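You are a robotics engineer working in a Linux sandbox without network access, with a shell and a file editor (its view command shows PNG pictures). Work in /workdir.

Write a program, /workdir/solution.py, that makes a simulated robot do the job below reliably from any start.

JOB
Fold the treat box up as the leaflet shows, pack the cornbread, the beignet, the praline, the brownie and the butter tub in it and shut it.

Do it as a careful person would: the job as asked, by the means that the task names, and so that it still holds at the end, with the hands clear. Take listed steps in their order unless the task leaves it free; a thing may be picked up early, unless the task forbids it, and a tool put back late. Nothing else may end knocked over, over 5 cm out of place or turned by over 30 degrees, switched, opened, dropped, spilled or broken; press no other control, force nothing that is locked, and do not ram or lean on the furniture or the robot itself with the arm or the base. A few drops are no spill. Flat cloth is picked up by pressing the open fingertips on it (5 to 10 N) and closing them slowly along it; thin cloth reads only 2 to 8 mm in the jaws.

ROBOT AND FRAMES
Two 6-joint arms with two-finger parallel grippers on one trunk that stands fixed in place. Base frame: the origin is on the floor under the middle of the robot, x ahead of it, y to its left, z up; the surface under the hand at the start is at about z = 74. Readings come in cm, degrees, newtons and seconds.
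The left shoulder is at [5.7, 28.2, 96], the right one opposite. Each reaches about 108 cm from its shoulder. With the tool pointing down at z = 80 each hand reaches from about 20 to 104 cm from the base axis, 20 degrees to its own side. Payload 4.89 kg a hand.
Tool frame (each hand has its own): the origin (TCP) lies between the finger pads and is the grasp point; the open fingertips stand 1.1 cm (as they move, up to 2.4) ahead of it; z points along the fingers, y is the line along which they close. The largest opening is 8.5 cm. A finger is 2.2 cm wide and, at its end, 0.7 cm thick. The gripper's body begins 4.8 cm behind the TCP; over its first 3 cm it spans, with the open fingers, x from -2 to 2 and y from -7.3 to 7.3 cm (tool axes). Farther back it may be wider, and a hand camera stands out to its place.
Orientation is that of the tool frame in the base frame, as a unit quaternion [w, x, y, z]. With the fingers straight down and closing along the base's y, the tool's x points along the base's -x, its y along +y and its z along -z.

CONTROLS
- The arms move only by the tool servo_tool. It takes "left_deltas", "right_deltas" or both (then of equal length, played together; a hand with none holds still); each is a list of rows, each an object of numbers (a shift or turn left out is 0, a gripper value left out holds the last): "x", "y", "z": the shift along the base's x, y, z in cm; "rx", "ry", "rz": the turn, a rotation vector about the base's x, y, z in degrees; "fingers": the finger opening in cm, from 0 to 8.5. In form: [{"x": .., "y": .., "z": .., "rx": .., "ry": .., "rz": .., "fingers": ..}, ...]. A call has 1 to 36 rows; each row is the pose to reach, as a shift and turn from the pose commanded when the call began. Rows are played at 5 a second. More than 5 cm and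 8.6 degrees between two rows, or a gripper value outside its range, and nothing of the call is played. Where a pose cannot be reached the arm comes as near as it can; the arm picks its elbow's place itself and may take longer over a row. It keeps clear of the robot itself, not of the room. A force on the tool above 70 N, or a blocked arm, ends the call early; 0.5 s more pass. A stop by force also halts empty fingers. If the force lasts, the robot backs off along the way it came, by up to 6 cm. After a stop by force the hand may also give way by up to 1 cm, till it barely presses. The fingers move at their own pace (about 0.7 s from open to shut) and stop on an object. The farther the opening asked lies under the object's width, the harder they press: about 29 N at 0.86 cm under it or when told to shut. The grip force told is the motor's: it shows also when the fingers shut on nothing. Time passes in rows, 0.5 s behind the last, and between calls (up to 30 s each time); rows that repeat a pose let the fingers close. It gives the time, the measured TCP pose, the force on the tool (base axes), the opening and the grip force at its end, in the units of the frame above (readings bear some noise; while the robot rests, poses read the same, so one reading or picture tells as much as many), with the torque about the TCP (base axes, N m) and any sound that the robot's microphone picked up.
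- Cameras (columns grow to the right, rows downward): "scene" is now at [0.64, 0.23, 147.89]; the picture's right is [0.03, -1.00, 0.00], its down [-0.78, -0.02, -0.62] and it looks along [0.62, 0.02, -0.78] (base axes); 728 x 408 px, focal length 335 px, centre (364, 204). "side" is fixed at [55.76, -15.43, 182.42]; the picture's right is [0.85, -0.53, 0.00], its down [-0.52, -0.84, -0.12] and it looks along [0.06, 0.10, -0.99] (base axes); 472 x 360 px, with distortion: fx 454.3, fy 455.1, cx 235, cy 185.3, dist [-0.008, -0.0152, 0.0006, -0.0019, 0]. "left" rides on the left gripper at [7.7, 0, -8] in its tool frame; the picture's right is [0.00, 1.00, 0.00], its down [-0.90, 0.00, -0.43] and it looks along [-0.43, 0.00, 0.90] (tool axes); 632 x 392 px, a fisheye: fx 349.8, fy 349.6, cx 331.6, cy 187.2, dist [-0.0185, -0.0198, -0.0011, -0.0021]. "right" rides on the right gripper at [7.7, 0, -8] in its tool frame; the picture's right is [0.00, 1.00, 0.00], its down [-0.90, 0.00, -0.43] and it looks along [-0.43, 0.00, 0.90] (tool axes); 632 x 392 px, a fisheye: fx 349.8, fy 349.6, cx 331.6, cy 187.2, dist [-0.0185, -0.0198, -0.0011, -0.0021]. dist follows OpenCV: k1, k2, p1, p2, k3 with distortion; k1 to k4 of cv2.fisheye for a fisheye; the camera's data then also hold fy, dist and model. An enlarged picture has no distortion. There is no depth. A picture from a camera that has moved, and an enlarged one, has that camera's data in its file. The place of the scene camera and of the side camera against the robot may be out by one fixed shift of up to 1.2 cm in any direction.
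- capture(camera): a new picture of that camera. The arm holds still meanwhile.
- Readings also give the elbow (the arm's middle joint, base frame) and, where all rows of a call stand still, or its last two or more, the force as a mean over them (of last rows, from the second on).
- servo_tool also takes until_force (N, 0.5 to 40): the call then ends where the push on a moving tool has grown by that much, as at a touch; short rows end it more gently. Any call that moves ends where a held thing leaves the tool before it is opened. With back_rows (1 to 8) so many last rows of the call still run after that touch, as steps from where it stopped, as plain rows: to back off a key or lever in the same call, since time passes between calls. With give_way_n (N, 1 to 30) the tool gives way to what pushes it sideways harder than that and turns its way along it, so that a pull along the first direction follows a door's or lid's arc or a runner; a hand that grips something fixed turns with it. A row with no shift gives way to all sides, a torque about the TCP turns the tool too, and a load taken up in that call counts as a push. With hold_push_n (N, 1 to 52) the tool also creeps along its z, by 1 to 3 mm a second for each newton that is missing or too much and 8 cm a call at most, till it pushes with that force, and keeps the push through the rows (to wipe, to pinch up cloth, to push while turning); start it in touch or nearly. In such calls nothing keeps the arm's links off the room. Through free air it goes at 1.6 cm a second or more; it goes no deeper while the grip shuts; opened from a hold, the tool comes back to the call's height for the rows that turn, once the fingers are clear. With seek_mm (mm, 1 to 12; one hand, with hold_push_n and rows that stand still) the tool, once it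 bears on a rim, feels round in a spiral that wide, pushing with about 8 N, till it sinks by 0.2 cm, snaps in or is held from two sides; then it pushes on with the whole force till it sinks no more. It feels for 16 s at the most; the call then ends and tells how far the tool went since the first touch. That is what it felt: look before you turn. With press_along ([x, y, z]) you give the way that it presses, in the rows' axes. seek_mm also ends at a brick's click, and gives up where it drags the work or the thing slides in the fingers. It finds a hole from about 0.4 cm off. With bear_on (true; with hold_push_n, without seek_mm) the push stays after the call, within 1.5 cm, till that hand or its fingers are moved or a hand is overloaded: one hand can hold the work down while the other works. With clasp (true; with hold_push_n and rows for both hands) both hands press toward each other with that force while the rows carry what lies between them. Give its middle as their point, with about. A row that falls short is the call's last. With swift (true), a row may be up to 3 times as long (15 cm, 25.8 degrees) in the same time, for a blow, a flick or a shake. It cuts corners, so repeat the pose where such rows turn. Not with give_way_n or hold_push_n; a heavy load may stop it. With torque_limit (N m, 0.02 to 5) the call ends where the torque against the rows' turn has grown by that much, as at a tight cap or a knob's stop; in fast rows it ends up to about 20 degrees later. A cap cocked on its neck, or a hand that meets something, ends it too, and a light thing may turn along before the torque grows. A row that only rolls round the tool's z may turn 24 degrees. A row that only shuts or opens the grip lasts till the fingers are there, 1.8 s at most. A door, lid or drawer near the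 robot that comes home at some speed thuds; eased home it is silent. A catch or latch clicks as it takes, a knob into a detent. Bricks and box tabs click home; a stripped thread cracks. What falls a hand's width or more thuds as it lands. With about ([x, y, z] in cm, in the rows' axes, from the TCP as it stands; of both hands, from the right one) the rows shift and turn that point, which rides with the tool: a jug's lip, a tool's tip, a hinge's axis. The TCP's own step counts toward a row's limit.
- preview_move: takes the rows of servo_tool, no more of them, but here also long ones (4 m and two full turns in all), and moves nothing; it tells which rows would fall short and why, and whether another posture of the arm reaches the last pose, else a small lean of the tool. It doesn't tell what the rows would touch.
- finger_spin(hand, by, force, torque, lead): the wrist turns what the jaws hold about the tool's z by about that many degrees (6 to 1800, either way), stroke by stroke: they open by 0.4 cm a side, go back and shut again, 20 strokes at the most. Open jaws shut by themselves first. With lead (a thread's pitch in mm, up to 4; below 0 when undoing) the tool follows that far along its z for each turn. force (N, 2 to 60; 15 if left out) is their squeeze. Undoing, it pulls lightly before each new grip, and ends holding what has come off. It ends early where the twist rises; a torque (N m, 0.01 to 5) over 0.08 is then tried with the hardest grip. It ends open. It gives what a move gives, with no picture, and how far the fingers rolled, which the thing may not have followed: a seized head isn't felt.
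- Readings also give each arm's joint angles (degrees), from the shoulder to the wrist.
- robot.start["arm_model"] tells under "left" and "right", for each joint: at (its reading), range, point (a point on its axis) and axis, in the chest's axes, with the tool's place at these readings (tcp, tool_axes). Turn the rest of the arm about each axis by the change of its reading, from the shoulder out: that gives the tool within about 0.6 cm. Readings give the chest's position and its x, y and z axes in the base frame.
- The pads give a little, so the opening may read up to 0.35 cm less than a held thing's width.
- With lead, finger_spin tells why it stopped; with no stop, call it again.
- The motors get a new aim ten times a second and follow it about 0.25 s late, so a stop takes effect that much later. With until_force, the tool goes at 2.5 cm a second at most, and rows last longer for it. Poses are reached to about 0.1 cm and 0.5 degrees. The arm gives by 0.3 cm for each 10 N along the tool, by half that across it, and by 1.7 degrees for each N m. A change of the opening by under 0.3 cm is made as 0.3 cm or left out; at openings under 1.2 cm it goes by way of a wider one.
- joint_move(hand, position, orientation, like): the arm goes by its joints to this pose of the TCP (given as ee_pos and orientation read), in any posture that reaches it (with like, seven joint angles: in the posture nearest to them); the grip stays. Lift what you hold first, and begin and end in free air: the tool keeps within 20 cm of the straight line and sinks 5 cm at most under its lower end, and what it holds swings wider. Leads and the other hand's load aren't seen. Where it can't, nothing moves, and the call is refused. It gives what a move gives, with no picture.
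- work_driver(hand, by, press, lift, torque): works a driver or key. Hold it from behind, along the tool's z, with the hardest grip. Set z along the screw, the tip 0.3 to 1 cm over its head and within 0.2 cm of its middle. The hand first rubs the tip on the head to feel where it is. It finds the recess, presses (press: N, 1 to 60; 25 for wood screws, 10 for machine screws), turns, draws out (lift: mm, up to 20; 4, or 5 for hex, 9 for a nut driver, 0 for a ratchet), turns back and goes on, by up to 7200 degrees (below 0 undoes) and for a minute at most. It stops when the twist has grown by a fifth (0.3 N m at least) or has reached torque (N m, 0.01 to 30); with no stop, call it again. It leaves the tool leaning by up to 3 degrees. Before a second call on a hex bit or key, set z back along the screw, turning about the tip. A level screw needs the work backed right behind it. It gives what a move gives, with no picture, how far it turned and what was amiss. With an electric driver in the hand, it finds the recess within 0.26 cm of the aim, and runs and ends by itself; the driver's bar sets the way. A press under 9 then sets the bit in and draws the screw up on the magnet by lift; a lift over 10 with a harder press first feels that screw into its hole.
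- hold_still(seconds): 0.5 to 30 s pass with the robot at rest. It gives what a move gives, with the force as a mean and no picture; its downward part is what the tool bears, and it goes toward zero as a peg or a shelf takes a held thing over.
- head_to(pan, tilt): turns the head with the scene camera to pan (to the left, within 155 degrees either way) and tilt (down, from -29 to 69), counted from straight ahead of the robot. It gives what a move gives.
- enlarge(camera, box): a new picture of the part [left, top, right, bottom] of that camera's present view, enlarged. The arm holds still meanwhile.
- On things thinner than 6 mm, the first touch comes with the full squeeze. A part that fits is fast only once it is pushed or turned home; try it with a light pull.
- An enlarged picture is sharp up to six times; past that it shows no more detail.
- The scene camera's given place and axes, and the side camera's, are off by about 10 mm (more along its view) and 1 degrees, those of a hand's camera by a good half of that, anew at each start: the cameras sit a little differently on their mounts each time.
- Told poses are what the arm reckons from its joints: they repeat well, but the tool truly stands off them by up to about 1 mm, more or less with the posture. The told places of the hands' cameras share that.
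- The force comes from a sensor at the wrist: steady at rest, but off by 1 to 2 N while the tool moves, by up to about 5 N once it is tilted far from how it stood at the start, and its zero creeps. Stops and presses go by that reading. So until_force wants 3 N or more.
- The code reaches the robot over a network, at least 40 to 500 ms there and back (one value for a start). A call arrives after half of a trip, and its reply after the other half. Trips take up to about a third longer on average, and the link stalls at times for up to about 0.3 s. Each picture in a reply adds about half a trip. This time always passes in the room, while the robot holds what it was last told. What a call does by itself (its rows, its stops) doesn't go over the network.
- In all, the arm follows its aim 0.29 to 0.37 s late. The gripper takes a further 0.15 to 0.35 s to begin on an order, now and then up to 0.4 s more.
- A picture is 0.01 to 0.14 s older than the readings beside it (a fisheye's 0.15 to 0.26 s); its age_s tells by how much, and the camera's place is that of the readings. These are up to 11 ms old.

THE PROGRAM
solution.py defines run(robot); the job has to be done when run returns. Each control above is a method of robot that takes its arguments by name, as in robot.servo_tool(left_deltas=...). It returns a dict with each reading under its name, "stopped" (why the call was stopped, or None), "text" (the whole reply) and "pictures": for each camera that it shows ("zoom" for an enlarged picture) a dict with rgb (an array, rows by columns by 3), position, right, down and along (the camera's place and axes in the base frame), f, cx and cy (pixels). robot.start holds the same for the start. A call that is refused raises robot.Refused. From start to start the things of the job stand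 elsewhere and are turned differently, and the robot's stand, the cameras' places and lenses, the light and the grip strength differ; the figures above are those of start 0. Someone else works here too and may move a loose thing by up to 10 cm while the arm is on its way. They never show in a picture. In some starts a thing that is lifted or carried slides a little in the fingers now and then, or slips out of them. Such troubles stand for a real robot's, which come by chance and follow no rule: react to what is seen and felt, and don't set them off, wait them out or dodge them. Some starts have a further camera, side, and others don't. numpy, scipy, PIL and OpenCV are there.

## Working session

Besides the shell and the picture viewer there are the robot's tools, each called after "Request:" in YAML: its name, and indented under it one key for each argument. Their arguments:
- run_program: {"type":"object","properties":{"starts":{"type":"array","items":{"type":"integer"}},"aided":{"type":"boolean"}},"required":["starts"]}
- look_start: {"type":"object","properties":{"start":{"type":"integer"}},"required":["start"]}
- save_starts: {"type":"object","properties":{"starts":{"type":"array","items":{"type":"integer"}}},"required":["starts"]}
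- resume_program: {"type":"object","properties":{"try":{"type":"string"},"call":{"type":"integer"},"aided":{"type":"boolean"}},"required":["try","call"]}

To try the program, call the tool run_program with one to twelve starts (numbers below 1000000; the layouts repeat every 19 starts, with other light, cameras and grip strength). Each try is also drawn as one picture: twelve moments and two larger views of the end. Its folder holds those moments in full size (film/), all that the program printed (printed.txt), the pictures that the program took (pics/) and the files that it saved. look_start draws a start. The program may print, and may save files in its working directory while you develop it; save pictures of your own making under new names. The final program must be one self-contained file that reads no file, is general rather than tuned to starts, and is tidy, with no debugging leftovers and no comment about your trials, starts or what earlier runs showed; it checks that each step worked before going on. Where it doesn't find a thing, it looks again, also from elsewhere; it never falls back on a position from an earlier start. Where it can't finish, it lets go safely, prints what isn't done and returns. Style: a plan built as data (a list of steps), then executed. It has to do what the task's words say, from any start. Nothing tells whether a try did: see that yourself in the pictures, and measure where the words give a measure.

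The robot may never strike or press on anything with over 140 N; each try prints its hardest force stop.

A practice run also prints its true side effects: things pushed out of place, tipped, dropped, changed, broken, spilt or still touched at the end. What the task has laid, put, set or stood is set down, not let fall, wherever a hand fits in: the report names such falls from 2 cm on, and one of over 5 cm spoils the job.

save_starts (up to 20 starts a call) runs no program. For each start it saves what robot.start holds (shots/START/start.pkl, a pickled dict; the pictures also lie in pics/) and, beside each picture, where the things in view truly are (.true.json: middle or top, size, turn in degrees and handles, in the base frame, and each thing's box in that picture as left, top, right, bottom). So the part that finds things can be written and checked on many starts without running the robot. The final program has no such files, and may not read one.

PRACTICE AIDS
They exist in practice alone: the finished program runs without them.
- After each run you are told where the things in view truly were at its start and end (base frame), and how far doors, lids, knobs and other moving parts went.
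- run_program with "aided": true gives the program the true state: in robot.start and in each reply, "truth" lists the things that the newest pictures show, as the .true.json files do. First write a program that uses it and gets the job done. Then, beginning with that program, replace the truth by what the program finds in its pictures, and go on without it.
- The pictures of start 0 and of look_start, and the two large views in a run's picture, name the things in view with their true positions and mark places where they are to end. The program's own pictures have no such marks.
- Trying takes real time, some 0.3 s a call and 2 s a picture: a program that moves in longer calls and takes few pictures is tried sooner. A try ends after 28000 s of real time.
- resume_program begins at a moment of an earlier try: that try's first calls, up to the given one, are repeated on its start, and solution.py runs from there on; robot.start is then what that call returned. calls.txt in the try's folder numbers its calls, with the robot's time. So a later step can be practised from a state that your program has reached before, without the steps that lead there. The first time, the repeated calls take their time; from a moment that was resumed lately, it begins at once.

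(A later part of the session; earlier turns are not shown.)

```bash
cd /workdir && cat src/d_job.py src/f_pack.py src/g_plan.py
```

```text
# ---------------------------------------------------------------- choosing and reaching poses

# A way for a hand to do its part: `at` gives its poses, `poses` are samples of them, the first one in free air.
Way = namedtuple("Way", "at poses handicap")
Stance = namedtuple("Stance", "room hand work hold")
ENOUGH = 2.0


def parked(hand):
    side = 1 if hand == "left" else -1
    return [Pose(vec(x, y * side, 108), DOWN, 8.5) for x, y in ((42, 34), (42, 48), (36, 60), (28, 40), (48, 20))]


def views(hand, point, turn=0, distances=(31, 25), slants=(0, 15, 30, 42)):
    """Poses from which a hand's camera looks at a point, the best first."""
    shoulder = heading(vec(6, 42 if hand == "left" else -42, 0) - point)
    poses = []
    for aside, slant, distance in product((0, 30, -30, 60, -60), slants, distances):
        camera = shoulder + turn + aside
        R = tool(camera, camera, slant - 15)
        eye = point + distance * vec(sin(slant) * cos(camera), sin(slant) * sin(camera), cos(slant))
        poses.append(Pose(eye - R @ vec(7.7, 0, -8), R, 8.5))
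    return poses


class Job:
    """The robot at work, with what it knows of the room, the box and the foods."""

    def __init__(self, robot):
        self.robot, self.arms = robot, Arms(robot)
        self.cameras = {"scene": Camera(1.5, 1), "left": Camera(0.6, 0.6), "right": Camera(0.6, 0.6)}
        self.room = self.board = self.box = self.holder = None
        self.angles, self.foods, self.packed = {}, {}, []

    def card(self, *shapes):
        """Points on the standing card as it is, and as it is with some creases at other angles."""
        return self.box.out(np.vstack([card_points({**self.angles, **shape}) for shape in shapes or [{}]]))

    def room_for(self, hand, poses):
        """The room that an arm has through some poses, and the balls that it fills."""
        balls = [arm_balls(hand, pose) for pose in poses]
        room = min(map(self.room.clearance, balls))
        if room < -10:
            return -20.0, None
        joints = np.array([arm_joints(hand, pose)[0] for pose in poses])
        if np.ptp(joints[:, 5]) > 250:
            return -20.0, None
        return min(room, 0.5 + np.abs(joints[:, None] - JOINT_LIMITS).min() / 3), np.vstack(balls)

    def best_hand(self, ways):
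        """The hand, and the way for it, that leave the most room."""
        def score(choice):
            return min(self.room_for(choice[0], choice[1].poses)[0], 2 * ENOUGH) - choice[1].handicap

        choice = max(product(HANDS, ways), key=score)
        if score(choice) < -1:
            raise NoWay("no hand reaches the box")
        return choice

    def best_stance(self, works, holds, card):
        """The working hand and the ways of both hands that leave the most room."""
        best, best_score = Stance(-20.0, None, None, None), -20.0
        for hand in HANDS:
            holders = []
            for hold in holds:
                room, balls = self.room_for(OTHER[hand], hold.poses)
                if balls is not None:
                    room = min(room, gap(arm_balls(OTHER[hand], hold.poses[1])[:HAND_BALLS], card) + 1.2, ENOUGH)
                    holders.append((room, hold, balls))
            holders.sort(key=lambda holder: holder[1].handicap - holder[0])
            for work in works:
                room, balls = self.room_for(hand, work.poses)
                for hold_room, hold, hold_balls in holders:
                    crossed = (work.poses[1].p - hold.poses[1].p)[1] * (1 if hand == "right" else -1)
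                    handicap = work.handicap + hold.handicap + max(crossed, 0) / 15
                    if min(room, hold_room) - handicap > best_score:
                        least = min(room, hold_room, gap(balls, hold_balls))
                        if least - handicap > best_score:
                            best, best_score = Stance(least, hand, work, hold), least - handicap
        return best

    def clear_pose(self, hand, poses, others):
        """The first of the poses that is well clear of all, also of the other hand at some poses; else the clearest."""
        card = self.card()
        other = [arm_balls(OTHER[hand], pose) for pose in others]

        def room(pose):
            balls = arm_balls(hand, pose)
            if balls is None:
                return -20.0
            return min(3.5, self.room.clearance(balls), gap(balls, card), *(gap(balls, b) for b in other if b is not None))
        return max(poses, key=room)

    def route_room(self, rows, card, needed=-10.0):
        """The least room along rows of poses, a hand with none staying where it is."""
        balls = {hand: arm_balls(hand, self.arms.told[hand]) for hand in HANDS}
        least = np.inf
        for poses in zip(*rows.values()):
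            for hand, pose in zip(rows, poses):
                balls[hand] = arm_balls(hand, pose)
                least = min(least, self.room.clearance(balls[hand]))
                if least < needed:
                    return least
                least = min(least, gap(balls[hand][:HAND_BALLS], card))
            if all(b is not None for b in balls.values()):
                least = min(least, gap(*balls.values()))
        return least

    def travel(self, **goals):
        """Takes one or both hands to poses in free air by a way that is clear."""
        starts, card = self.arms.told, self.card()

        def ways(hand):
            a, b = starts[hand], goals[hand]
            outward = vec(0, 12 if hand == "left" else -12, 0)
            yield [a, b, b, b]
            for lift, shift in ((5, 0), (5, 1), (14, 0), (14, 1), (24, 0), (24, 1.7)):
                top = min(max(a.p[2], b.p[2]) + lift, 118)
                yield [a, *(end._replace(p=vec(*end.p[:2], top) + shift * outward) for end in (a, b)), b]
            yield [a, raised(a, 6), parked(hand)[0]._replace(w=a.w), raised(b, 6), b]

        def schedules(paths):
            yield paths
            for first in HANDS if len(paths) == 2 else ():
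                early, late = paths[first], paths[OTHER[first]]
                yield {first: early[:-1] + early[-2:-1] * (len(late) - 2) + early[-1:],
                       OTHER[first]: late[:1] * (len(early) - 2) + late}

        def detours():
            dice = np.random.default_rng(0)
            for _ in range(300):
                paths = {}
                for hand, b in goals.items():
                    a = starts[hand]
                    vias = [end._replace(p=vec(*(end.p[:2] + dice.normal(0, 14, 2)), dice.uniform(92, 120))) for end in (a, b)]
                    paths[hand] = [a, raised(a, dice.uniform(0, 8)), *vias, raised(b, dice.uniform(0, 8)), b]
                yield from schedules(paths)

        def length(paths):
            return sum(np.linalg.norm(b.p - a.p) * (1 + 0.1 * len(path)) for path in paths.values() for a, b in zip(path, path[1:]))

        at_ends = min(self.route_room({hand: [poses[hand]] for hand in goals}, card) for poses in (starts, goals))
        needed = np.clip(at_ends - 0.3, -1.5, 1.0)
        choices = [dict(zip(goals, paths)) for paths in product(*map(ways, goals))]
        for paths in chain(sorted((paths for choice in choices for paths in schedules(choice)), key=length), detours()):
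            rows = rows_through(paths)
            if self.route_room(rows, card, needed) >= needed:
                return self.arms.play(rows)
        raise NoWay("no clear way for the arms")

    def travel_alone(self, hand, poses):
        """Takes a hand to the first of some poses, and the other hand out of the way of all of them."""
        other = OTHER[hand]
        self.travel(**{hand: poses[0], other: self.clear_pose(other, parked(other), poses)})

    def touch_down(self, hand, pose):
        """Lowers a hand till it touches the card, which is due at this pose."""
        if self.arms.lower(hand, raised(pose, 1), 0.5, 5):
            raise Trouble("something stands in the hand's way")
        if not self.arms.move(hand, [raised(pose, -0.7)], step=0.3, until_force=4):
            raise Trouble("the hand found nothing to press on")

    def hold_down(self, hand, pose, force=20):
        self.holder = hand
        self.touch_down(hand, pose)
        self.arms.move(hand, [self.arms.told[hand]], dwell=3, hold_push_n=force, press_along=[0, 0, -1], bear_on=True)

    def let_go(self):
        """Lifts the holding hand off the card."""
        hand, self.holder = self.holder, None
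        if hand:
            self.lift_hands([hand])

    def lift_hands(self, hands):
        self.arms.play({hand: [raised(self.arms.told[hand], up) for up in (1, 2, 4, 6, 8, 8)] for hand in hands})
        for hand in hands:
            self.arms.take_as_told(hand)

    def back_off(self):
        """Opens any grip and takes the hands off the work, the holding one last, or else both together."""
        arms = self.arms
        low = [hand for hand in HANDS if arms.pose(hand).p[2] < TABLE_HEIGHT + 20]
        try:
            for hand in low:
                pose = arms.told[hand]
                if hand != self.holder:
                    if arms.pose(hand).w > 0.15 and arms.reply[hand + "_finger_force"] > 1:
                        pose = pose._replace(w=min(arms.pose(hand).w + 1.5, 8.5))
                        arms.move(hand, [pose], dwell=3)
                    arms.move(hand, [pose._replace(p=pose.p - 8 * pose.R[:, 2])], step=2, dwell=1)
                    arms.take_as_told(hand)
            self.let_go()
        except Trouble:
            self.holder = None
            self.lift_hands(low)

    # ------------------------------------------------------------ looking

    def picture(self, camera):
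        return Picture(self.robot.capture(camera=camera)["pictures"][camera], self.cameras[camera])

    def look(self, **choices):
        """Pictures of the named hands, each from the first of its poses that is clear; another hand is parked."""
        goals = {}
        for hand in [*choices, *(hand for hand in HANDS if hand not in choices)]:
            goals[hand] = self.clear_pose(hand, choices.get(hand, []) + parked(hand), list(goals.values()))
        self.travel(**goals)
        self.arms.wait(0.5)
        return [self.picture(hand) for hand in choices]

    def inspect(self, unsure=()):
        """Looks at the box with both hands for its place and angles. If it is gone, the head camera looks for it."""
        self.let_go()
        for lost in (False, True):
            if lost:
                self.look()
                self.box = find_box(self.picture("scene"), self.room.table, self.angles)
            pictures = self.look(left=views("left", self.box.out((0, 10, 0))), right=views("right", self.box.out((0, -14, 0))))
            outline = Outline(pictures, self.room.table, self.box, self.angles)
            box, angles = outline.fit(self.box, self.angles, list(self.angles) + list(unsure) if lost else unsure)
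            if outline.match(box, angles) > 0.6:
                self.box, self.angles = box, angles
                return
        raise Trouble("the box is not seen clearly")

    def confirm_box(self):
        """Makes sure that the box has not been moved while the hands came."""
        outline = Outline([self.picture(hand) for hand in HANDS], self.room.table, self.box, self.angles)
        if outline.match(self.box, self.angles, 0.6) < 0.5 and np.sum(np.abs(outline.misfit(self.box, self.angles)) < 4) > 60:
            raise Trouble("the box has moved")


Grasp = namedtuple("Grasp", "score hand turn lean opening slot_turn")


class Pack(Step):
    """Lifts a food with a light grip and sets it down in its slot in the box."""

    GRIP_HEIGHT, HOVER, CARRY = 0.75, 2.6, 7.0

    def __init__(self, item):
        self.name, self.item, self.food = f"pack the {item}", item, FOODS[item]

    def find(self, job):
        """Looks for the foods that are not yet packed: on the cutting board first, then on either side of it."""
        table, names = job.room.table, [name for name in FOODS if name not in job.packed]

        def allowed(points):
            x, y, _ = np.moveaxis(job.box.into(points), -1, 0)
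            return (np.abs(table.into(points)[..., 0] - 11) < 11.5) & ((np.abs(x) > 10) | (np.abs(y + 5) > 14))

        job.foods = {}
        for along, turn in ((0, 0), (-10, 45), (10, -45)):
            point = job.board.origin + table.R @ vec(0, along, 0)
            picture, = job.look(left=views("left", point, turn, (28, 24)))
            for name, lump in find_foods(picture, names, job.board, allowed).items():
                job.foods[name], _ = fit_food(picture, FOODS[name], self.resting(job, lump), 1)
            if self.item in job.foods:
                return
        raise Trouble(f"the {self.item} is not in view")

    @staticmethod
    def resting(job, point, yaw=0.0):
        """The frame of a food at this point, on the cutting board or else on the table."""
        on_board = (np.abs(job.board.into(point)[:2]) < BOARD[0][:, :2].max(0)).all()
        return Frame((*point[:2], TABLE_HEIGHT + BOARD_HEIGHT * on_board), yaw)

    def at_food(self, job, grasp, up=0.0, w=None):
        w = grasp.opening if w is None else w
        return job.foods[self.item].tip((0, 0, self.GRIP_HEIGHT + up), tool(grasp.turn, grasp.turn, grasp.lean), w)

    def at_slot(self, job, grasp, up=0.0, w=None):
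        w = self.food.width if w is None else w
        return job.box.tip((*self.food.slot[:2], CARD + self.GRIP_HEIGHT + up), tool(grasp.slot_turn, grasp.slot_turn, grasp.lean), w)

    def best_grasp(self, job):
        """The grasp that leaves most room for the fingers between the foods, and for the arm."""
        place, food, card = job.foods[self.item], self.food, job.card()
        others = np.vstack([job.box.out(along_outline([(*corner, 0) for corner in PANELS["base"].outline], 0.5))] +
                           [frame.out(along_outline(food_faces(FOODS[name])[3], 0.5))
                            for name, frame in job.foods.items() if name != self.item])
        grasps = []
        for turn, lean in product(range(0, 360, 90 if food.squareness > 2 else 15), (0, 12, -12, 22, -22)):
            across, along, _ = moved(place, (0, 0, turn)).into(others).T
            beside = np.abs(across - 1.2 * sin(lean)) < 1.5 + 1.2 * abs(sin(lean))
            spare = np.min(np.abs(along[beside]), initial=9) - food.width / 2 - 0.85
            for hand, slot_turn in product(HANDS, (food.slot[2] + 90, food.slot[2] - 90)):
                grasp = Grasp(0, hand, turn, lean, food.width + np.clip(spare, 0.7, 1.8), slot_turn)
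                poses = [at(job, grasp, up) for at in (self.at_food, self.at_slot) for up in (0, self.CARRY)]
                room, balls = job.room_for(hand, poses)
                if balls is not None:
                    room = min(room, gap(arm_balls(hand, poses[2])[:HAND_BALLS], card) + 1.0)
                    swing = abs(arm_joints(hand, poses[0])[0][5] - arm_joints(hand, poses[2])[0][5])
                    grasps.append(grasp._replace(score=min(room, 1.2, 2 * spare - 0.8) - abs(lean) / 60 - swing / 900))
        grasp = max(grasps, default=None, key=lambda grasp: grasp.score)
        if grasp is None or grasp.score < -1:
            raise NoWay(f"no room to take the {self.item}")
        return grasp

    def hover(self, job):
        """Brings a hand just over the food, following it if it has been moved; returns the grasp."""
        for _ in range(4):
            if self.item not in job.foods:
                self.find(job)
            grasp, thought = self.best_grasp(job), job.foods[self.item]
            job.travel_alone(grasp.hand, [self.at_food(job, grasp, self.CARRY), self.at_slot(job, grasp, self.CARRY)])
            job.arms.move(grasp.hand, [self.at_food(job, grasp, self.HOVER)], step=2, dwell=3)
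            place, seen = fit_food(job.picture(grasp.hand), self.food, thought, 1.5)
            turn = wrap(place.yaw - thought.yaw, 90) if self.food.squareness > 2 else 0
            if seen > 0.5 and np.linalg.norm(place.origin - thought.origin) < 0.6 and abs(turn) < 12:
                job.foods[self.item] = Frame(place.origin, thought.yaw + turn)
                return grasp
            job.arms.move(grasp.hand, [self.at_food(job, grasp, self.CARRY)])
            job.foods = {}
        raise Trouble(f"the {self.item} does not lie where it was seen")

    def grip(self, job, grasp):
        """Closes the fingers a little further each time, till they hold without denting; returns their opening."""
        arms, hand, w = job.arms, grasp.hand, self.food.width - 0.25
        while w > self.food.width - 1.0:
            arms.move(hand, [self.at_food(job, grasp, 0, w + 0.55)], dwell=3)
            arms.move(hand, [self.at_food(job, grasp, 0, w)], dwell=4)
            force = np.median([arms.reply[hand + "_finger_force"]] + [arms.wait(0.5)[hand + "_finger_force"] for _ in range(2)])
            if force > 2:
                return w
            w -= 0.11
        arms.move(hand, [self.at_food(job, grasp)], dwell=3)
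        raise Trouble(f"the fingers do not feel the {self.item}")

    def attempt(self, job):
        arms, grasp = job.arms, self.hover(job)
        hand = grasp.hand
        try:
            arms.move(hand, [self.at_food(job, grasp, self.HOVER)], dwell=1)
            if arms.lower(hand, self.at_food(job, grasp), 0.3, 3.5):
                raise Trouble(f"the fingers came down on something by the {self.item}")
            w = self.grip(job, grasp)
            arms.carrying = True
            arms.move(hand, [self.at_food(job, grasp, up, w) for up in (0.5, 1.5, self.CARRY)], step=2)
            job.travel(**{hand: self.at_slot(job, grasp, self.CARRY, w)})
            arms.move(hand, [self.at_slot(job, grasp, 3, w)], step=1.5, dwell=1)
            held = arms.reply[hand + "_finger_force"] > 0.8
            arms.lower(hand, self.at_slot(job, grasp, 0, w), 0.3, 4)
        finally:
            arms.carrying = False
            del job.foods[self.item]
        up = (arms.told[hand].p - self.at_slot(job, grasp, 0, w).p)[2]
        arms.move(hand, [self.at_slot(job, grasp, up, self.food.width + 0.6)], dwell=4)
        arms.move(hand, [self.at_slot(job, grasp, self.CARRY, self.food.width + 0.6)], step=1.5)
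        if held:
            job.packed.append(self.item)

    def review(self, job):
        return self.item in job.packed


# ---------------------------------------------------------------- the plan

ATTEMPTS = 4


def make_plan():
    tray = [fold_side("far"), fold_side("near"),
            *(FoldEar(side, end) for end in ("back", "front") for side in ("near", "far")),
            RaiseFront(), TuckFront()]
    lid = [fold_wing("far"), fold_wing("near"), fold_flap(), LiftLid(), RaiseLid()]
    shut = ShutLid()
    return [Survey(), Slide("slide the blank to where both hands reach it", tray), *tray, LockFront(),
            Slide("slide the tray up to the cutting board", lid + [shut]), *lid, *map(Pack, FOODS), shut]


def survives(job, action):
    """What an action returns; where it runs into trouble, the hands back off and None is returned."""
    try:
        return action(job)
    except (Trouble, job.robot.Refused) as trouble:
        print(f"  {trouble}")
    try:
        job.back_off()
    except (Trouble, job.robot.Refused) as trouble:
        print(f"  the hands could not back off: {trouble}")
    return None


def carry_out(job, step):
    for _ in range(ATTEMPTS):
        survives(job, step.attempt)
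        if survives(job, step.review):
            return True
    return False


def run(robot):
    job, plan = Job(robot), make_plan()
    for index, step in enumerate(plan):
        print(step.name)
        if not carry_out(job, step):
            survives(job, Job.back_off)
            print("Not done: " + "; ".join(left.name for left in plan[index:]))
            return
    print("The box is folded, packed and shut.")
```

```bash
cd /workdir && sed -n 1,300p src/e_steps.py
```

```text
# ---------------------------------------------------------------- the steps

class Step:
    """A step of the plan: attempt() acts, and review() looks at what came of it and tells whether it is done."""

    name = ""

    def attempt(self, job):
        raise NotImplementedError

    def review(self, job):
        raise NotImplementedError


class Survey(Step):
    name = "find the table, the cutting board and the blank"

    def __init__(self):
        self.glances, self.found = [None, (-20, 55), (20, 55)], False

    def attempt(self, job):
        glance = self.glances.pop(0)
        if glance:
            job.arms.play(rows_through({hand: [pose, raised(pose, 5)] for hand, pose in job.arms.told.items()}))
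            job.robot.head_to(pan=glance[0], tilt=glance[1])
        scene = job.picture("scene")
        job.room = Room(find_table(scene))
        job.box = find_box(scene, job.room.table, {})
        pictures = []
        for hand, ends in (("right", (-20, 10)), ("left", (10, -20))):
            for y, turn, distances in ((ends[0], 0, (31, 25)), (ends[1], 0, (31, 25)), (-6, 80, (36, 30)), (ends[0], -80, (22, 26))):
                pictures += job.look(**{hand: views(hand, job.box.out((0, y, 0)), turn, distances)})
        first = pictures[0]
        box, _ = search(first, first.card * 1.0 - first.blue, card_faces({}), job.box, 8, range(-8, 9, 2))
        box = refine(first, first.border(first.warm, first.card, first.blue), card_faces({}), box)
        outline = Outline(pictures + [scene], job.room.table, box, {})
        job.box = outline.calibrate(box)
        job.room = Room(find_table(scene))
        job.board = find_board(scene, job.room.table)
        self.found = outline.match(job.box, {}) > 0.7

    def review(self, job):
        return self.found


def pressing(box, spots, handicap=0.0):
    """Ways to press two fingertips side by side on the flat card at one of these spots."""
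    ways = []
    for spot, toward, (lean, flip) in product(spots, range(0, 360, 30), ((12, 0), (25, 0), (25, 180), (38, 180))):
        def at(frame, point=(*spot, CARD + 1.1 * sin(lean)), R=tool(toward + flip, toward, lean)):
            return frame.tip(point, R, 2.4)
        ways.append(Way(at, [raised(at(box), 7), at(box)], handicap))
    return ways


def gripping_front_wall(*frames):
    ways = []
    for lean, camera in product((0, 15, -15), (0, 180)):
        def at(frame, z=2.6, w=2.6, R=tool(camera, 180, lean)):
            return frame.tip((0, 7.22, z), R, w)
        ways.append(Way(at, [at(frame, z) for frame in frames for z in (9.6, 2.6)], abs(lean) / 40))
    return ways


class Slide(Step):
    """Slides the box to a place beside the cutting board where both arms have room for the folds that follow."""

    def __init__(self, name, folds):
        self.name, self.folds, self.goal = name, folds, None

    def places(self, job):
        """Places where the box is on the table and clear of the board, the leaflet and the wall; the likeliest first."""
        table, corners = job.room.table, np.vstack(card_faces(job.angles))
        edge = min(table.into(job.board.out(BOARD[0]))[:, 1].min(), -18.5)
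        choices = product(np.arange(11, 22, 1.5), range(-40, 41, 10), (4, 9))
        for depth, yaw, spare in sorted(choices, key=lambda c: 3 * abs(c[0] - 17.5) + abs(c[1]) + 3 * c[2]):
            inward, along, _ = Frame((depth, 0, 0), yaw).out(corners).T
            if inward.max() < 38 and inward[:4].min() > 1:
                yield moved(table, (depth, edge - along.max() - spare, yaw))

    def best_place(self, job):
        trial, trials = copy(job), []
        for fold in self.folds:
            trials.append((fold, trial.angles))
            trial.angles = {**trial.angles, **fold.outcome}
        best, best_room = job.box, -20.0
        for tried, trial.box in enumerate(self.places(job)):
            room = ENOUGH
            for index, (fold, trial.angles) in enumerate(trials):
                room = min(room, fold.stance(trial).room)
                if room <= best_room:
                    trials.insert(0, trials.pop(index))
                    break
            else:
                best, best_room = trial.box, room
            if best_room > 1.3 - 0.008 * tried:
                break
        return best

    def is_there(self, job):
        return np.linalg.norm(job.box.origin - self.goal.origin) < 1.2 and abs(wrap(job.box.yaw - self.goal.yaw)) < 3.5

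    def attempt(self, job):
        self.goal = self.goal or self.best_place(job)
        if not self.is_there(job):
            (self.carry_by_wall if job.angles.get("wall top", 0) > 60 else self.drag)(job)

    def drag(self, job):
        """Both hands press on the card, far apart, so that it turns with them."""
        arms, front = job.arms, [(0, 10), (0, 4)] if job.angles.get("front wall", 0) < 10 else [(0, 0)]
        ends = [[way._replace(poses=way.poses + [way.at(self.goal)]) for way in pressing(job.box, spots)]
                for spots in ([(0, -20), (0, -15)], front)]
        stance = job.best_stance(*ends, job.card())
        if stance.room < -0.5:
            raise NoWay("no room for both hands")
        ways = {stance.hand: stance.work, OTHER[stance.hand]: stance.hold}
        job.travel(**{hand: way.poses[0] for hand, way in ways.items()})
        job.confirm_box()
        for hand, way in ways.items():
            job.touch_down(hand, way.poses[1])
        push = dict(hold_push_n=10, press_along=[0, 0, -1])
        arms.play({hand: [arms.told[hand]] * 3 for hand in HANDS}, **push)
        change = vec(*job.box.into(self.goal.origin)[:2], wrap(self.goal.yaw - job.box.yaw))
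        paths = {hand: [raised(way.at(moved(job.box, f * change)), (arms.told[hand].p - way.poses[1].p)[2])
                        for f in np.linspace(0, 1, 5)] for hand, way in ways.items()}
        arms.play(rows_through(paths, step=0.8, turn=2.5), **push)
        job.box = self.goal
        job.lift_hands(HANDS)

    def carry_by_wall(self, job):
        hand, way = job.best_hand(gripping_front_wall(job.box, self.goal))
        job.travel_alone(hand, way.poses)
        job.confirm_box()
        job.arms.move(hand, [way.at(job.box), way.at(job.box, w=0.0)], step=2, dwell=4)
        job.arms.move(hand, [way.at(self.goal, w=0.0)], step=1.2, turn=3, dwell=1)
        job.box = self.goal
        job.arms.move(hand, [way.at(job.box)], dwell=4)
        job.arms.move(hand, [way.at(job.box, 9.6)], step=2)

    def review(self, job):
        job.inspect()
        return bool(self.goal) and self.is_there(job)


def pressing_front_wall(job, point=(0, 8.0, 5.45), lean=25):
    poses = [job.box.tip(point, tool(camera, 90, lean), 2.4) for camera in (90, -90)]
    return [Way(None, [raised(pose, 7), pose], 0) for pose in poses]


class Fold(Step):
    """A step in which one hand holds the box down and the other works on it.

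    The outcome gives the angles at which creases are due to rest after it, and accepted their bounds.
    """

    outcome, accepted, passes = {}, {}, ({},)

    def stance(self, job):
        return job.best_stance(self.works(job), self.holds(job), job.card(*self.passes))

    def attempt(self, job):
        stance = self.stance(job)
        if stance.room < 0.2:
            carry_out(job, Slide("make room", [self]))
            stance = self.stance(job)
        if stance.room < -0.5:
            raise NoWay("no room for both hands")
        job.travel(**{stance.hand: stance.work.poses[0], OTHER[stance.hand]: stance.hold.poses[0]})
        job.hold_down(OTHER[stance.hand], stance.hold.poses[1])
        job.confirm_box()
        self.work(job, stance.hand, stance.work.at)
        job.angles.update(self.outcome)

    def review(self, job):
        job.inspect(list(self.outcome))
        return all(least <= job.angles[name] <= most for name, (least, most) in self.accepted.items())


class EdgeLift(Fold):
    """A fold that begins by lifting a flat panel with the friction of shut fingers on its free edge.

    The poses are functions of (outward, height), counted from the panel's crease.
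    The lifted panel resists with at least so many newtons.
    """

    panel, length, resists = "", 0.0, 1.3

    def edge_pushes(self, job, offsets):
        """The fingers lean in over the card, so that their leading edge is the lowest; they straighten up as they go."""
        out = vec(*PANELS[self.panel].out, 0)
        inward = heading(-out)
        for offset, flip, last in product(offsets, (0, 180), (5, -8)):
            def at(outward, height, done=0.0, offset=offset, flip=flip, last=last):
                point = vec(*PANELS[self.panel].hinge, height) + offset * np.cross(Z, out) + outward * out
                return job.box.tip(point, tool(inward + flip, inward, 13 + (last - 13) * done), 0.0, (-1.1 if flip else 1.1, 0, 0))
            yield at, 0.3 * (last < 0)

    def feel_table(self, arms, hand, at):
        """Lowers the fingers outside the edge; returns the height at which they graze the table, and the idle force."""
        outside = self.length + 0.7
        arms.move(hand, [at(outside, 2), at(outside, 0.6)], dwell=2)
        idle = arms.force(hand)
        for height in (0.05, -0.1, -0.25, -0.4):
            arms.move(hand, [at(outside, height)], step=0.15, dwell=3)
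            push = (arms.force(hand) - idle)[2]
            if push > 2:
                return height + 0.03 * (push - 0.8), idle
        return -0.3, idle

    def bear_on_edge(self, arms, hand, at, height, idle):
        """Creeps up to the edge till the fingers bear on it with about 7 N; returns how far out they are then."""
        outward, edge = unit(at(1, 0).p - at(0, 0).p), self.length
        arms.move(hand, [at(edge + 0.6, height), at(edge, height)], step=0.3, dwell=2)
        while edge > self.length - 1.2:
            push = (arms.force(hand) - idle) @ outward
            if push > 6:
                return edge
            edge -= np.clip((7.5 - push) * 0.045, 0.08, 0.3)
            arms.move(hand, [at(edge, height)], dwell=2)
        return None

    def lift(self, arms, hand, at, path, ajar):
        """Pries the panel up a little, so that it stays ajar, then leads its edge along a path from where it lay."""
        length = self.length
        if ajar:
            return arms.move(hand, [at(length + 0.7, 0.6)] + [at(length - 0.3 + out, up - 0.4) for out, up in path])
        for _ in range(4):
            height, idle = self.feel_table(arms, hand, at)
            edge = self.bear_on_edge(arms, hand, at, height, idle)
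            if edge:
                rises = vec(0.07, 0.17, 0.35, 0.55, 0.78, 1, 1) * 1.15 * np.sqrt(length)
                pry = [at(edge - length + np.sqrt(length ** 2 - rise ** 2), height + rise) for rise in rises]
                arms.move(hand, pry + [at(length + 0.6, up) for up in (0.8 * rises[-1], 0.9, height + 0.2)])
                edge = self.bear_on_edge(arms, hand, at, height + 0.2, idle)
            arms.move(hand, [at((edge or length - 0.3) + out, up - 0.4) for out, up in path], dwell=2)
            if np.linalg.norm(arms.force(hand) - idle) > self.resists:
                return
            arms.move(hand, [raised(arms.told[hand], 1), at(length + 0.7, 4)])
        raise Trouble("the card's edge slips off the fingers")


class Crease(EdgeLift):
    """Lifts a flat panel and pushes it over well past where it is to stay, since it springs back."""

    def __init__(self, panel, length, final, accepted, offsets, spots):
        self.name = f"fold up the {panel}"
        self.panel, self.length, self.final, self.offsets, self.spots = panel, length, final, offsets, spots
        self.outcome = {panel: 0.57 * final, **{name: -20 for name in PANELS if "ear" in name and PANELS[name].parent == panel}}
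        self.accepted = {panel: accepted}
        self.passes = [{panel: angle} for angle in (100, 125, final)]

    def over(self, at, angles):
        radius = 0.76 * self.length
        return [at(radius * cos(a) + 0.09 * sin(a), 0.1 + radius * sin(a) - 0.09 * cos(a), min(1, (a - 55) / 70)) for a in angles]

    def works(self, job):
        return [Way(at, [at(self.length + 0.8, 8), at(self.length + 0.8, 0), *self.over(at, (90, self.final))], handicap)
                for at, handicap in self.edge_pushes(job, self.offsets)]

    def holds(self, job):
        return pressing(job.box, self.spots)

    def work(self, job, hand, at):
        arms, length, final = job.arms, self.length, self.final
        arc = [(length * (cos(a) - 1), length * sin(a)) for a in (10, 16, 23, 31, 39, 47, 55)]
        self.lift(arms, hand, at, arc, job.angles.get(self.panel, 0) > 18)
        arms.move(hand, self.over(at, [*np.arange(72, final - 18, 12), *np.linspace(final - 14, final, 5)]), dwell=2)
        arms.wait(5)
        arms.move(hand, self.over(at, (0.79 * final, 0.58 * final)) + [at(length * cos(0.56 * final) + 0.7, length + 2.5, 0.6)])


def fold_side(side):
    inward = -2 if side == "far" else 2
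    return Crease(f"{side} side", WALL, 162, (78, 125), (-4.5, 4.5, 0), [(inward, -4), (inward, 4)])


def fold_wing(side):
    inward = -2 if side == "far" else 2
    return Crease(f"{side} wing", 4.8, 170, (88, 125), (0, -2, 2), [(inward, y) for y in (-17, -20, -23)])


def fold_flap():
    return Crease("flap", 4.6, 108, (48, 80), (0, -4, 4), [(0, y) for y in (-15, -17, -19)])


class FoldEar(Fold):
    """Takes an ear loosely between the fingers, holds it nearly flat against its side and sets the side upright."""

    def __init__(self, side, end):
        panel = f"{side} {end} ear"
        self.name = f"fold in the {panel}"
        self.sx, self.sy = (1 if side == "far" else -1), (1 if end == "front" else -1)
        self.outcome, self.accepted = {panel: 88, f"{side} side": 90}, {panel: (55, 125), f"{side} side": (75, 110)}
        self.passes = [{panel: angle} for angle in (-30, 20, 60, 100)]

    def works(self, job):
        ways = []
        for flip, lean in product((0, 180), (0, 7, 13)):
```

```bash
cd /workdir && sed -n 300,560p src/e_steps.py; cat dev/dbg2.py dev/x4.py
```

```text
        for flip, lean in product((0, 180), (0, 7, 13)):
            def at(angle, up=0.0, w=0.7, flip=flip, lean=lean):
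                ear = vec(-self.sx * sin(angle), self.sy * cos(angle), 0)
                return job.box.tip(vec(8.6 * self.sx, 7.23 * self.sy, 3.2 + up) + 4.7 * ear,
                                   tool(heading(ear) + flip, heading(-self.sx * X), lean), w)
            poses = [at(-10, 6, 5), at(-10, 0, 5), *map(at, range(10, 161, 25)), self.beside(job, at, 11.3, 4.2)]
            ways.append(Way(at, poses, abs(lean) / 40))
        return ways

    def beside(self, job, at, x, z):
        return job.box.tip((self.sx * x, 5.5 * self.sy, z), job.box.R.T @ at(88).R, 0.7)

    def holds(self, job):
        sx, sy = self.sx, self.sy
        return (pressing(job.box, [(0, -3 * sy), (-3 * sx, -2 * sy), (-4 * sx, 0)]) +
                pressing(job.box, [(0, -11 * sy), (-5 * sx, 11 * sy)], 0.2) + pressing(job.box, [(-4 * sx, 16 * sy)], 0.4))

    def work(self, job, hand, at):
        arms = job.arms
        arms.move(hand, [at(-10, 2, 5), at(-10, 0, 5), at(-10)], dwell=4)
        arms.move(hand, [at(a) for a in np.linspace(-2.5, 160, 22)], dwell=2)
        arms.wait(6)
        arms.move(hand, [at(a) for a in np.linspace(152.5, 90, 9)] + [at(90, 2), at(90, 4.5)], dwell=1)
        arms.move(hand, [self.beside(job, at, 11.3, z) for z in (7.5, 4.2)], dwell=1)
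        arms.move(hand, [self.beside(job, at, 9.62, 4.2)], step=0.5, dwell=2)
        arms.move(hand, [self.beside(job, at, 10.6, z) for z in (4.4, 9)])


def pressing_back_ears(job):
    """The fingers lean over the back ears on their way to the base, which keeps the sides upright."""
    return pressing(job.box, [(0, -4), (0, -3), (0, -2)])


class RaiseFront(EdgeLift):
    """Lifts the front strip by its end and pushes it up, so that it stays standing."""

    name, panel, length, resists = "fold up the front wall", "inner wall", 5.22, 0.0
    outcome, accepted = {"front wall": 48, "wall top": 14, "inner wall": 12}, {"front wall": (30, 100)}

    @staticmethod
    def curl_point(wall, curl, along):
        """(y, z) of the point of the inner wall's outer face that lies so far from its crease."""
        top = min(0.78 * curl, 90)
        return folded("inner wall", (0, 13.35 + along, 0), {"front wall": wall, "wall top": top, "inner wall": curl - top})[1:]

    def pushes(self, at):
        return [at(*self.curl_point(wall, curl, 4.1) - (13.35, 0), (wall - 40) / 40) for wall, curl in ((48, 62), (62, 60), (75, 58))]

    def works(self, job):
        return [Way(at, [at(6, 8), at(6, 0), *self.pushes(at)], handicap) for at, handicap in self.edge_pushes(job, (0,))]

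    def holds(self, job):
        return pressing_back_ears(job)

    def work(self, job, hand, at):
        path = [self.curl_point(wall, curl, 5.22) - (18.57, 0.2)
                for wall, curl in ((0, 12), (2, 17), (5, 23), (10, 30), (15, 39), (21, 47), (28, 54), (36, 60))]
        self.lift(job.arms, hand, at, path, job.angles.get("front wall", 0) > 8)
        job.arms.move(hand, self.pushes(at), step=1, dwell=5)
        job.arms.move(hand, [at(2.5, 8.5, 0.8), at(4, 13, 0.8)])


class TuckFront(Fold):
    """Rolls the inner wall over the ears with one finger, pinches it against the front wall and draws it down."""

    name = "roll the inner wall over the ears"
    outcome, accepted = {"front wall": 90, "wall top": 90, "inner wall": 90}, {"front wall": (80, 100)}
    # (y of the inner finger, height, opening)
    PUSH = [(18, 7, 4.6), (13.5, 7.6, 4.6), (10, 8.4, 4.6), (7, 8.6, 4.6)]
    ROLL = [(5.2, 7.8, 4.6), (4.3, 6.6, 4.5), (4, 5.6, 4.3), (4, 4.8, 3.9), (4.1, 3.3, 3.6)]
    PINCH = [(4.5, 2.2, 3.15), (5.0, 1.6, 2.6), (5.5, 1.6, 2.1), (6.0, 1.7, 1.6), (6.5, 1.85, 1.1), (7.22, 2.0, 0)]

    def __init__(self):
        self.pinched = False

    def works(self, job):
        ways = []
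        for camera, aside in product((0, 180), (0, -10, 10)):
            def at(y, z, w, camera=camera, aside=aside):
                return job.box.tip((0, y + w / 2, z), tool(camera, 0, aside), w)
            ways.append(Way(at, [at(18, 14, 4.6)] + [at(*p) for p in self.PUSH[::3] + self.ROLL[2:3] + self.PINCH[-1:]], abs(aside) / 40))
        return ways

    def holds(self, job):
        return pressing_back_ears(job)

    def work(self, job, hand, at):
        arms = job.arms
        arms.move(hand, [at(*p) for p in self.PUSH], step=1.5)
        arms.move(hand, [at(*p) for p in self.ROLL], step=0.4)
        for p in self.PINCH:
            arms.move(hand, [at(*p)], step=0.4, dwell=2)
            if arms.force(hand)[2] > 15:
                break
        arms.move(hand, [arms.told[hand]], dwell=5)
        self.pinched = arms.pose(hand).w < 1.0
        if self.pinched:
            arms.move(hand, [at(7.22, 1.2, 0)], step=0.3, dwell=1)
            arms.move(hand, [at(6.42, 1.2, 1.6)], dwell=4)
        arms.move(hand, [at(5.9, 2, 2.6)], dwell=4)
        arms.move(hand, [at(5.9, 9, 2.6)], step=2)

    def review(self, job):
        return super().review(job) and self.pinched


class LockFront(Step):
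    """Presses on the front wall till the inner wall's two tabs have clicked into their slots."""

    name = "press the tabs home"

    def __init__(self):
        self.pressed = False

    def draw_down(self, job):
        """Draws the inner wall down and outward by friction, which brings the tabs over their slots."""
        hand, way = job.best_hand(gripping_front_wall(job.box))
        job.travel_alone(hand, way.poses)
        for _ in range(2):
            job.arms.move(hand, [way.at(job.box, 2.4, w) for w in (2.6, 0.0)], step=2, dwell=4)
            job.arms.move(hand, [way.at(job.box, 1.5, 0.0)], step=0.3, dwell=1)
            job.arms.move(hand, [way.at(job.box, 1.5, 1.6)], dwell=4)
        job.arms.move(hand, [way.at(job.box, 9.6)], step=2)

    def attempt(self, job):
        if self.pressed:
            self.draw_down(job)
        for x in (0, 4.7, -4.7) if self.pressed else (0,):
            if job.arms.clicks < 2:
                hand, way = job.best_hand(pressing_front_wall(job, (x, 7.2, 5.65), 8))
                job.travel_alone(hand, way.poses)
                job.hold_down(hand, way.poses[1], 12)
                for force in (16, 20, 25):
                    if job.arms.clicks < 2:
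                        job.arms.move(hand, [job.arms.told[hand]], dwell=5, hold_push_n=force, press_along=[0, 0, -1])
                job.let_go()
        self.pressed = True

    def review(self, job):
        job.inspect()
        return job.arms.clicks >= 2


class LiftLid(Fold):
    """Takes the lid by its upright flap and bends it up, so that it stays off the table."""

    name = "lift the lid off the table"
    outcome = {"back wall": 12, "lid": 15}
    # (back wall, lid, flap)
    SHAPES = [(0, 0, 64), (1, 8, 65), (3, 16, 66), (7, 23, 67), (14, 28, 68), (26, 31, 68)]

    def works(self, job):
        ways = []
        for camera in (0, 180):
            def at(wall, lid, flap, w=0.0, along=1.8, camera=camera):
                point = folded("flap", (0, -27.07 - along, CARD / 2), {"back wall": wall, "lid": lid, "flap": flap})
                return job.box.tip(point, tool(camera, 90, wall + lid + flap - 90), w)
            ways.append(Way(at, [at(*self.lies(job), 3.5, 9)] + [at(*shape) for shape in self.SHAPES[::2] + self.SHAPES[-1:]], 0))
        return ways

    @staticmethod
    def lies(job):
        return job.angles.get("back wall", 0), job.angles.get("lid", 0), 64

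    def holds(self, job):
        return pressing_front_wall(job)

    def work(self, job, hand, at):
        arms, first = job.arms, self.lies(job)
        arms.move(hand, [at(*first, 3.5), at(*first)], step=2, dwell=5)
        arms.move(hand, [at(*shape) for shape in self.SHAPES if sum(shape) > sum(first) + 4], step=1.5, dwell=10)
        arms.move(hand, [at(12, 17, 64), at(12, 17, 64, 3.5)], step=2, dwell=4)
        arms.move(hand, [at(12, 17, 64, 3.5, 9)], step=2)

    def review(self, job):
        return super().review(job) and folded("lid", (0, -27.07, 0), job.angles)[2] > 2.8


class RaiseLid(Fold):
    """Pushes the lid on from behind with shut fingers till the back wall stands."""

    name = "fold up the back wall"
    outcome, accepted = {"back wall": 45, "lid": 25}, {"back wall": (28, 100)}
    # (back wall, lid, how far from the lid's end the fingers touch it)
    PATH = [(15, 17, 4.5), (28, 18, 4), (42, 19, 3.5), (58, 20, 3), (74, 21, 3), (90, 27, 3), (90, 38, 3), (90, 48, 3)]

    def works(self, job):
        ways = []
        for camera, lean in product((-90, 0, 180), (30, 20)):
            def at(wall, lid, inside=3.0, off=0.0, camera=camera, lean=lean):
                corner = folded("lid", (0, -27.07, 0), {"back wall": wall, "lid": lid})
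                slope = max(wall + lid, 90 - lean)
                point = corner + inside * vec(0, cos(slope), -sin(slope)) - off * vec(0, sin(slope), cos(slope))
                return job.box.tip(point, tool(camera, -90, lean), 0.0, tool(camera).T @ Y * (1.1, 0.7, 0))
            ways.append(Way(at, [at(8, 12, -8, 4), at(8, 12, 3.6, 1.5)] + [at(*p) for p in self.PATH[1::2]], (30 - lean) / 30))
        return ways

    def holds(self, job):
        return pressing_front_wall(job)

    def work(self, job, hand, at):
        arms = job.arms
        arms.move(hand, [at(8, 12, 3.6, 1.5)], step=2)
        arms.move(hand, [at(*p) for p in self.PATH], step=1.5, dwell=1)
        arms.wait(5)
        arms.move(hand, [at(88, 32), at(65, 28), at(45, 22), at(35, 18, 3, 1), at(35, 18, -6, 2)], step=2)


class ShutLid(Fold):
    """One open hand pushes the lid over and backs the box; the other bends the flap in and presses the lid home."""

    name = "shut the lid"
    outcome = {"back wall": 88, "lid": 91, "flap": 88, "far wing": 92, "near wing": 92}
    accepted = {"back wall": (80, 100), "flap": (70, 125), "far wing": (70, 125), "near wing": (70, 125)}
    # (back wall, lid) and (lid, flap)
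    OVER = [(35, 22, 5), (45, 26), (60, 28), (75, 30), (90, 33), (90, 42), (90, 50)]
    TUCK = [(62, 66), (63, 78), (64, 90), (66, 102), (71, 105), (76, 105)]

    @staticmethod
    def on_flap(job, lid, flap, off=0.0):
        point = folded("flap", (0, -27.07 - 2.9, -off), {"back wall": 90, "lid": lid, "flap": flap})
        return job.box.tip(point, tool(90, 90, 15), 0.0, (-1.1, 0, 0))

    @staticmethod
    def on_lid(job, lid, off=0.0):
        point = folded("lid", (0, -12.87 - 11.5, -off), {"back wall": 90, "lid": lid})
        return job.box.tip(point, tool(90, 90, 15), 0.0, (1.1 if lid > 75 else 0, 0, 0))

    def works(self, job):
        ways = []
        for camera in (0, 180):
            def at(wall, lid, back=0.0, camera=camera):
                point = folded("lid", (0, -12.87 - 7.7, 0), {"back wall": wall, "lid": lid}) - back * Y
                return job.box.tip(point, tool(camera, -90, 38), 8.5, tool(camera).T @ Y * 4.25)
            ways.append(Way(at, [raised(at(35, 22, 7), 12)] + [at(*shape) for shape in self.OVER[::2] + [(90, 58)]], 0))
        return ways

    def holds(self, job):
        way = pressing_front_wall(job)[0]
        return [way._replace(poses=way.poses + [self.on_flap(job, 58, 60, 2), self.on_lid(job, 74, 2), self.on_lid(job, 90)])]

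    def work(self, job, hand, at):
        arms, helper = job.arms, OTHER[hand]
        arms.move(hand, [at(*shape) for shape in self.OVER], step=2, dwell=1)
        job.holder = None
        arms.move(helper, [raised(arms.told[helper], 1.5), self.on_flap(job, 70, 40, 3)], step=1.5, dwell=2)
        arms.take_as_told(helper)
        arms.move(hand, [at(90, 58, -0.3)], step=0.6, dwell=1)
        arms.move(helper, [self.on_flap(job, 58, 60, 2), self.on_flap(job, 58, 62)], step=1.5)
        for shape in self.TUCK:
            arms.move(helper, [self.on_flap(job, *shape)], step=0.4, dwell=1)
        clear = [self.on_flap(job, 76, 105, 1.5), raised(self.on_flap(job, 76, 105, 2), 5), self.on_lid(job, 74, 2)]
        arms.move(helper, clear, step=1.5, dwell=1)
        arms.move(helper, [self.on_lid(job, lid) for lid in (76, 83, 90.5)], step=0.5, dwell=1)
        arms.wait(4)
        arms.move(helper, [self.on_lid(job, 90, off) for off in (2, 12)])
        arms.move(hand, [at(90, 58, 2), raised(at(90, 58, 4), 10)])

    def review(self, job):
        return super().review(job) and job.angles["back wall"] + job.angles["lid"] > 173


import pickle, base64, time
np.set_printoptions(precision=2, suppress=True, linewidth=200)
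SEEN={}; N=[0]; T=[0]; STATE=None; VERB=[False]
def key(n): return n[10:].replace('left','far').replace('right','near').replace('lid wing','wing').replace('lid flap','flap')
def short(n): return ''.join(w[0] for w in n.split()) if ' ' in n else n
def true_angles(): return {key(n):t['now'] for n,t in SEEN.items() if n.startswith('treat box ') and 'now' in t and t['n']>=N[0]-3}
def true_box():
    b=SEEN.get("treat box"); return b and Frame((*b["centre"][:2],74),b["yaw"]+180)
def off(F,G,per=360): return f"{G.into(F.origin)[:2]}{wrap(F.yaw-G.yaw,per):+.1f}" if G else "?"
def true_food(n):
    t=SEEN.get(n); return t and Frame((*t['centre'][:2],74.8),t['yaw'])
class Counting:
    def __init__(s,robot):
        s.r=robot; s.start=robot.start; s.Refused=robot.Refused; s.note(robot.start)
    def note(s,r):
        for t in r.get("truth") or []: SEEN[t["name"]]=dict(t,n=N[0])
        T[0]=r.get("t",T[0])
    def __getattr__(s,k):
        if k.startswith('__'): raise AttributeError(k)
        def f(**kw):
            r=getattr(s.r,k)(**kw); N[0]+=1; s.note(r)
            bad=[l[:110] for l in r["text"].split("\n") if any(w in l for w in("leant","its limit","out of reach","heard"))]
            if r.get("stopped") and "as much as was asked" not in r["text"]: bad.append(r["stopped"][:90])
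            if bad: print("   !",N[0],bad)
            return r
        return f
def wrapm(cls,name,after):
    old=getattr(cls,name)
    def new(self,*a,**k):
        r=old(self,*a,**k); after(r,self,*a,**k); return r
    setattr(cls,name,new)
LASTM=[0,0]
def _m(r,self,box,angles,within=0.25): LASTM[:]=[r,int(np.sum(np.abs(self.misfit(box,angles))<4))]
wrapm(Outline,'match',_m)
def _i(r,job,unsure=()):
    ta=true_angles(); o=[f"{short(n)}{job.angles.get(n,0):.0f}/{ta[n]:.0f}" if n in ta else f"{short(n)}{job.angles.get(n,0):.0f}" for n in PANELS if n in unsure or (n in ta and abs(ta[n]-job.angles.get(n,0))>7)]
    print(f"   saw {off(job.box,true_box())} m{LASTM[0]:.2f}/{LASTM[1]}",*o)
wrapm(Job,'inspect',_i)
wrapm(Job,'confirm_box',lambda r,job:(LASTM[0]<0.75 or LASTM[1]<100) and print(f"   confirm m{LASTM[0]:.2f}/{LASTM[1]} {off(job.box,true_box())}"))
wrapm(Survey,'attempt',lambda r,s,job:print(f"   survey {off(job.box,true_box())} m{LASTM[0]:.2f} box",job.room.table.into(job.box.origin)[:2],round(wrap(job.box.yaw-job.room.table.yaw)),"board",off(job.board,true_food('teal cutting board'),90)))
REH=[0]
_bp=Slide.best_place
def _best(self,job):
    REH[0]=1; r=_bp(self,job); REH[0]=0; print("   goal",job.room.table.into(r.origin)[:2],round(wrap(r.yaw-job.room.table.yaw))); return r
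Slide.best_place=_best
def _st(s,self,job):
    def d(P): R=job.box.R.T@P.R; return f"cam{heading(R[:,0]):.0f} lean{np.degrees(np.arccos(np.clip(-R[2,2],-1,1))):.0f}@{heading(-R[:,2]):.0f}"
    if not REH[0] and (VERB[0] or s.room<1): print(f"   stance {s.room:.1f}",*((s.hand,d(s.work.poses[0]),"hold",job.box.into(s.hold.poses[1].p+s.hold.poses[1].R[:,2]*2.4)[:2].round(0),d(s.hold.poses[1])) if s.hand else ()))
wrapm(Fold,'stance',_st)
wrapm(Slide,'review',lambda r,s,job:r or print('   off goal',s.goal and off(job.box,s.goal)))
wrapm(Pack,'hover',lambda g,s,job:print(f"   hover {off(job.foods[s.item],true_food(s.item),90)} {g.hand} score{g.score:.1f} turn{g.turn} lean{g.lean} open{g.opening:.1f}"))
wrapm(Pack,'grip',lambda w,s,job,g:print(f"   grip {w:.2f} reads {job.arms.pose(g.hand).w:.2f} {job.arms.reply[g.hand+'_finger_force']}N"))
def _pk(r,s,job):
    t=SEEN.get(s.item)
    if t: print("   put",job.box.into(t['centre'])-(*s.food.slot[:2],0),'tilt',t['tilt'],'age',N[0]-t['n'])
wrapm(Pack,'review',_pk)
def zoom(job,p=(0,0,2),rad=14,cam="scene"):
    c=job.robot.capture(camera=cam)["pictures"][cam]
    d=job.box.out(p)-c["position"]; z=d@c["along"]
    u=c["cx"]+c["f"]*(d@c["right"])/z; v=c["cy"]+c["f"]*(d@c["down"])/z; k=rad*c["f"]/z; H,W=c["rgb"].shape[:2]
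    job.robot.enlarge(camera=cam,box=[int(max(0,u-k*W/H)),int(max(0,v-k)),int(min(W,u+k*W/H)),int(min(H,v+k))])
def pack(x):
    if isinstance(x,Frame): return ('F',x.origin,x.yaw)
    if isinstance(x,Room): return ('R',pack(x.table))
    if isinstance(x,Camera): return ('C',x.__dict__)
    if isinstance(x,Pose): return ('P',*x)
    if isinstance(x,dict): return {k:pack(v) for k,v in x.items()}
    return x
def unpack(x):
    if isinstance(x,dict): return {k:unpack(v) for k,v in x.items()}
    if isinstance(x,tuple):
        if x[0]=='C': c=Camera(1,1); c.__dict__.update(x[1]); return c
        return {'F':Frame,'P':Pose,'R':lambda t:Room(unpack(t))}[x[0]](*x[1:])
    return x
def edit_plan(plan): return plan
def run(robot):
    job=Job(Counting(robot)); plan=edit_plan(make_plan()); first=0
    if STATE:
        first,N[0],d,told,job.arms.clicks=pickle.loads(base64.b64decode(STATE)); job.__dict__.update(unpack(d)); job.arms.told=unpack(told)
    for i,step in list(enumerate(plan))[first:]:
        pickle.dump((i,N[0],pack({k:v for k,v in job.__dict__.items() if k not in('robot','arms')}),pack(job.arms.told),job.arms.clicks),open(f"state{i}.pkl","wb"))
        print(f"{i} {step.name[:34]} #{N[0]} t{T[0]:.0f}")
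        if not carry_out(job,step): print("GAVE UP"); survives(job,Job.back_off); break
    else: print("ALL DONE",f"t{T[0]:.0f}")
    if job.box: zoom(job)
def tlog(job,*what,names=("front wall","wall top","inner wall")):
    ta=true_angles(); h=[h for h in HANDS if job.arms.pose(h).p[2]<90]
    print("    ",*what,*[f"{short(n)}{ta[n]:.1f}" for n in names if n in ta],off(true_box(),job.box) if true_box() else '',*[f"{k[0]}F{np.round(job.arms.force(k)@job.box.R,1)} w{job.arms.pose(k).w:.2f}" for k in h])
class Over(Step):
    name="over"
    def attempt(s,job): job.look(left=views("left",job.box.out((0,-1,0)),0,(26,22)))
    def review(s,job): return True
ATTEMPTS=3
def edit_plan(p): return p[:2]+p[17:22]+[Over()]
```

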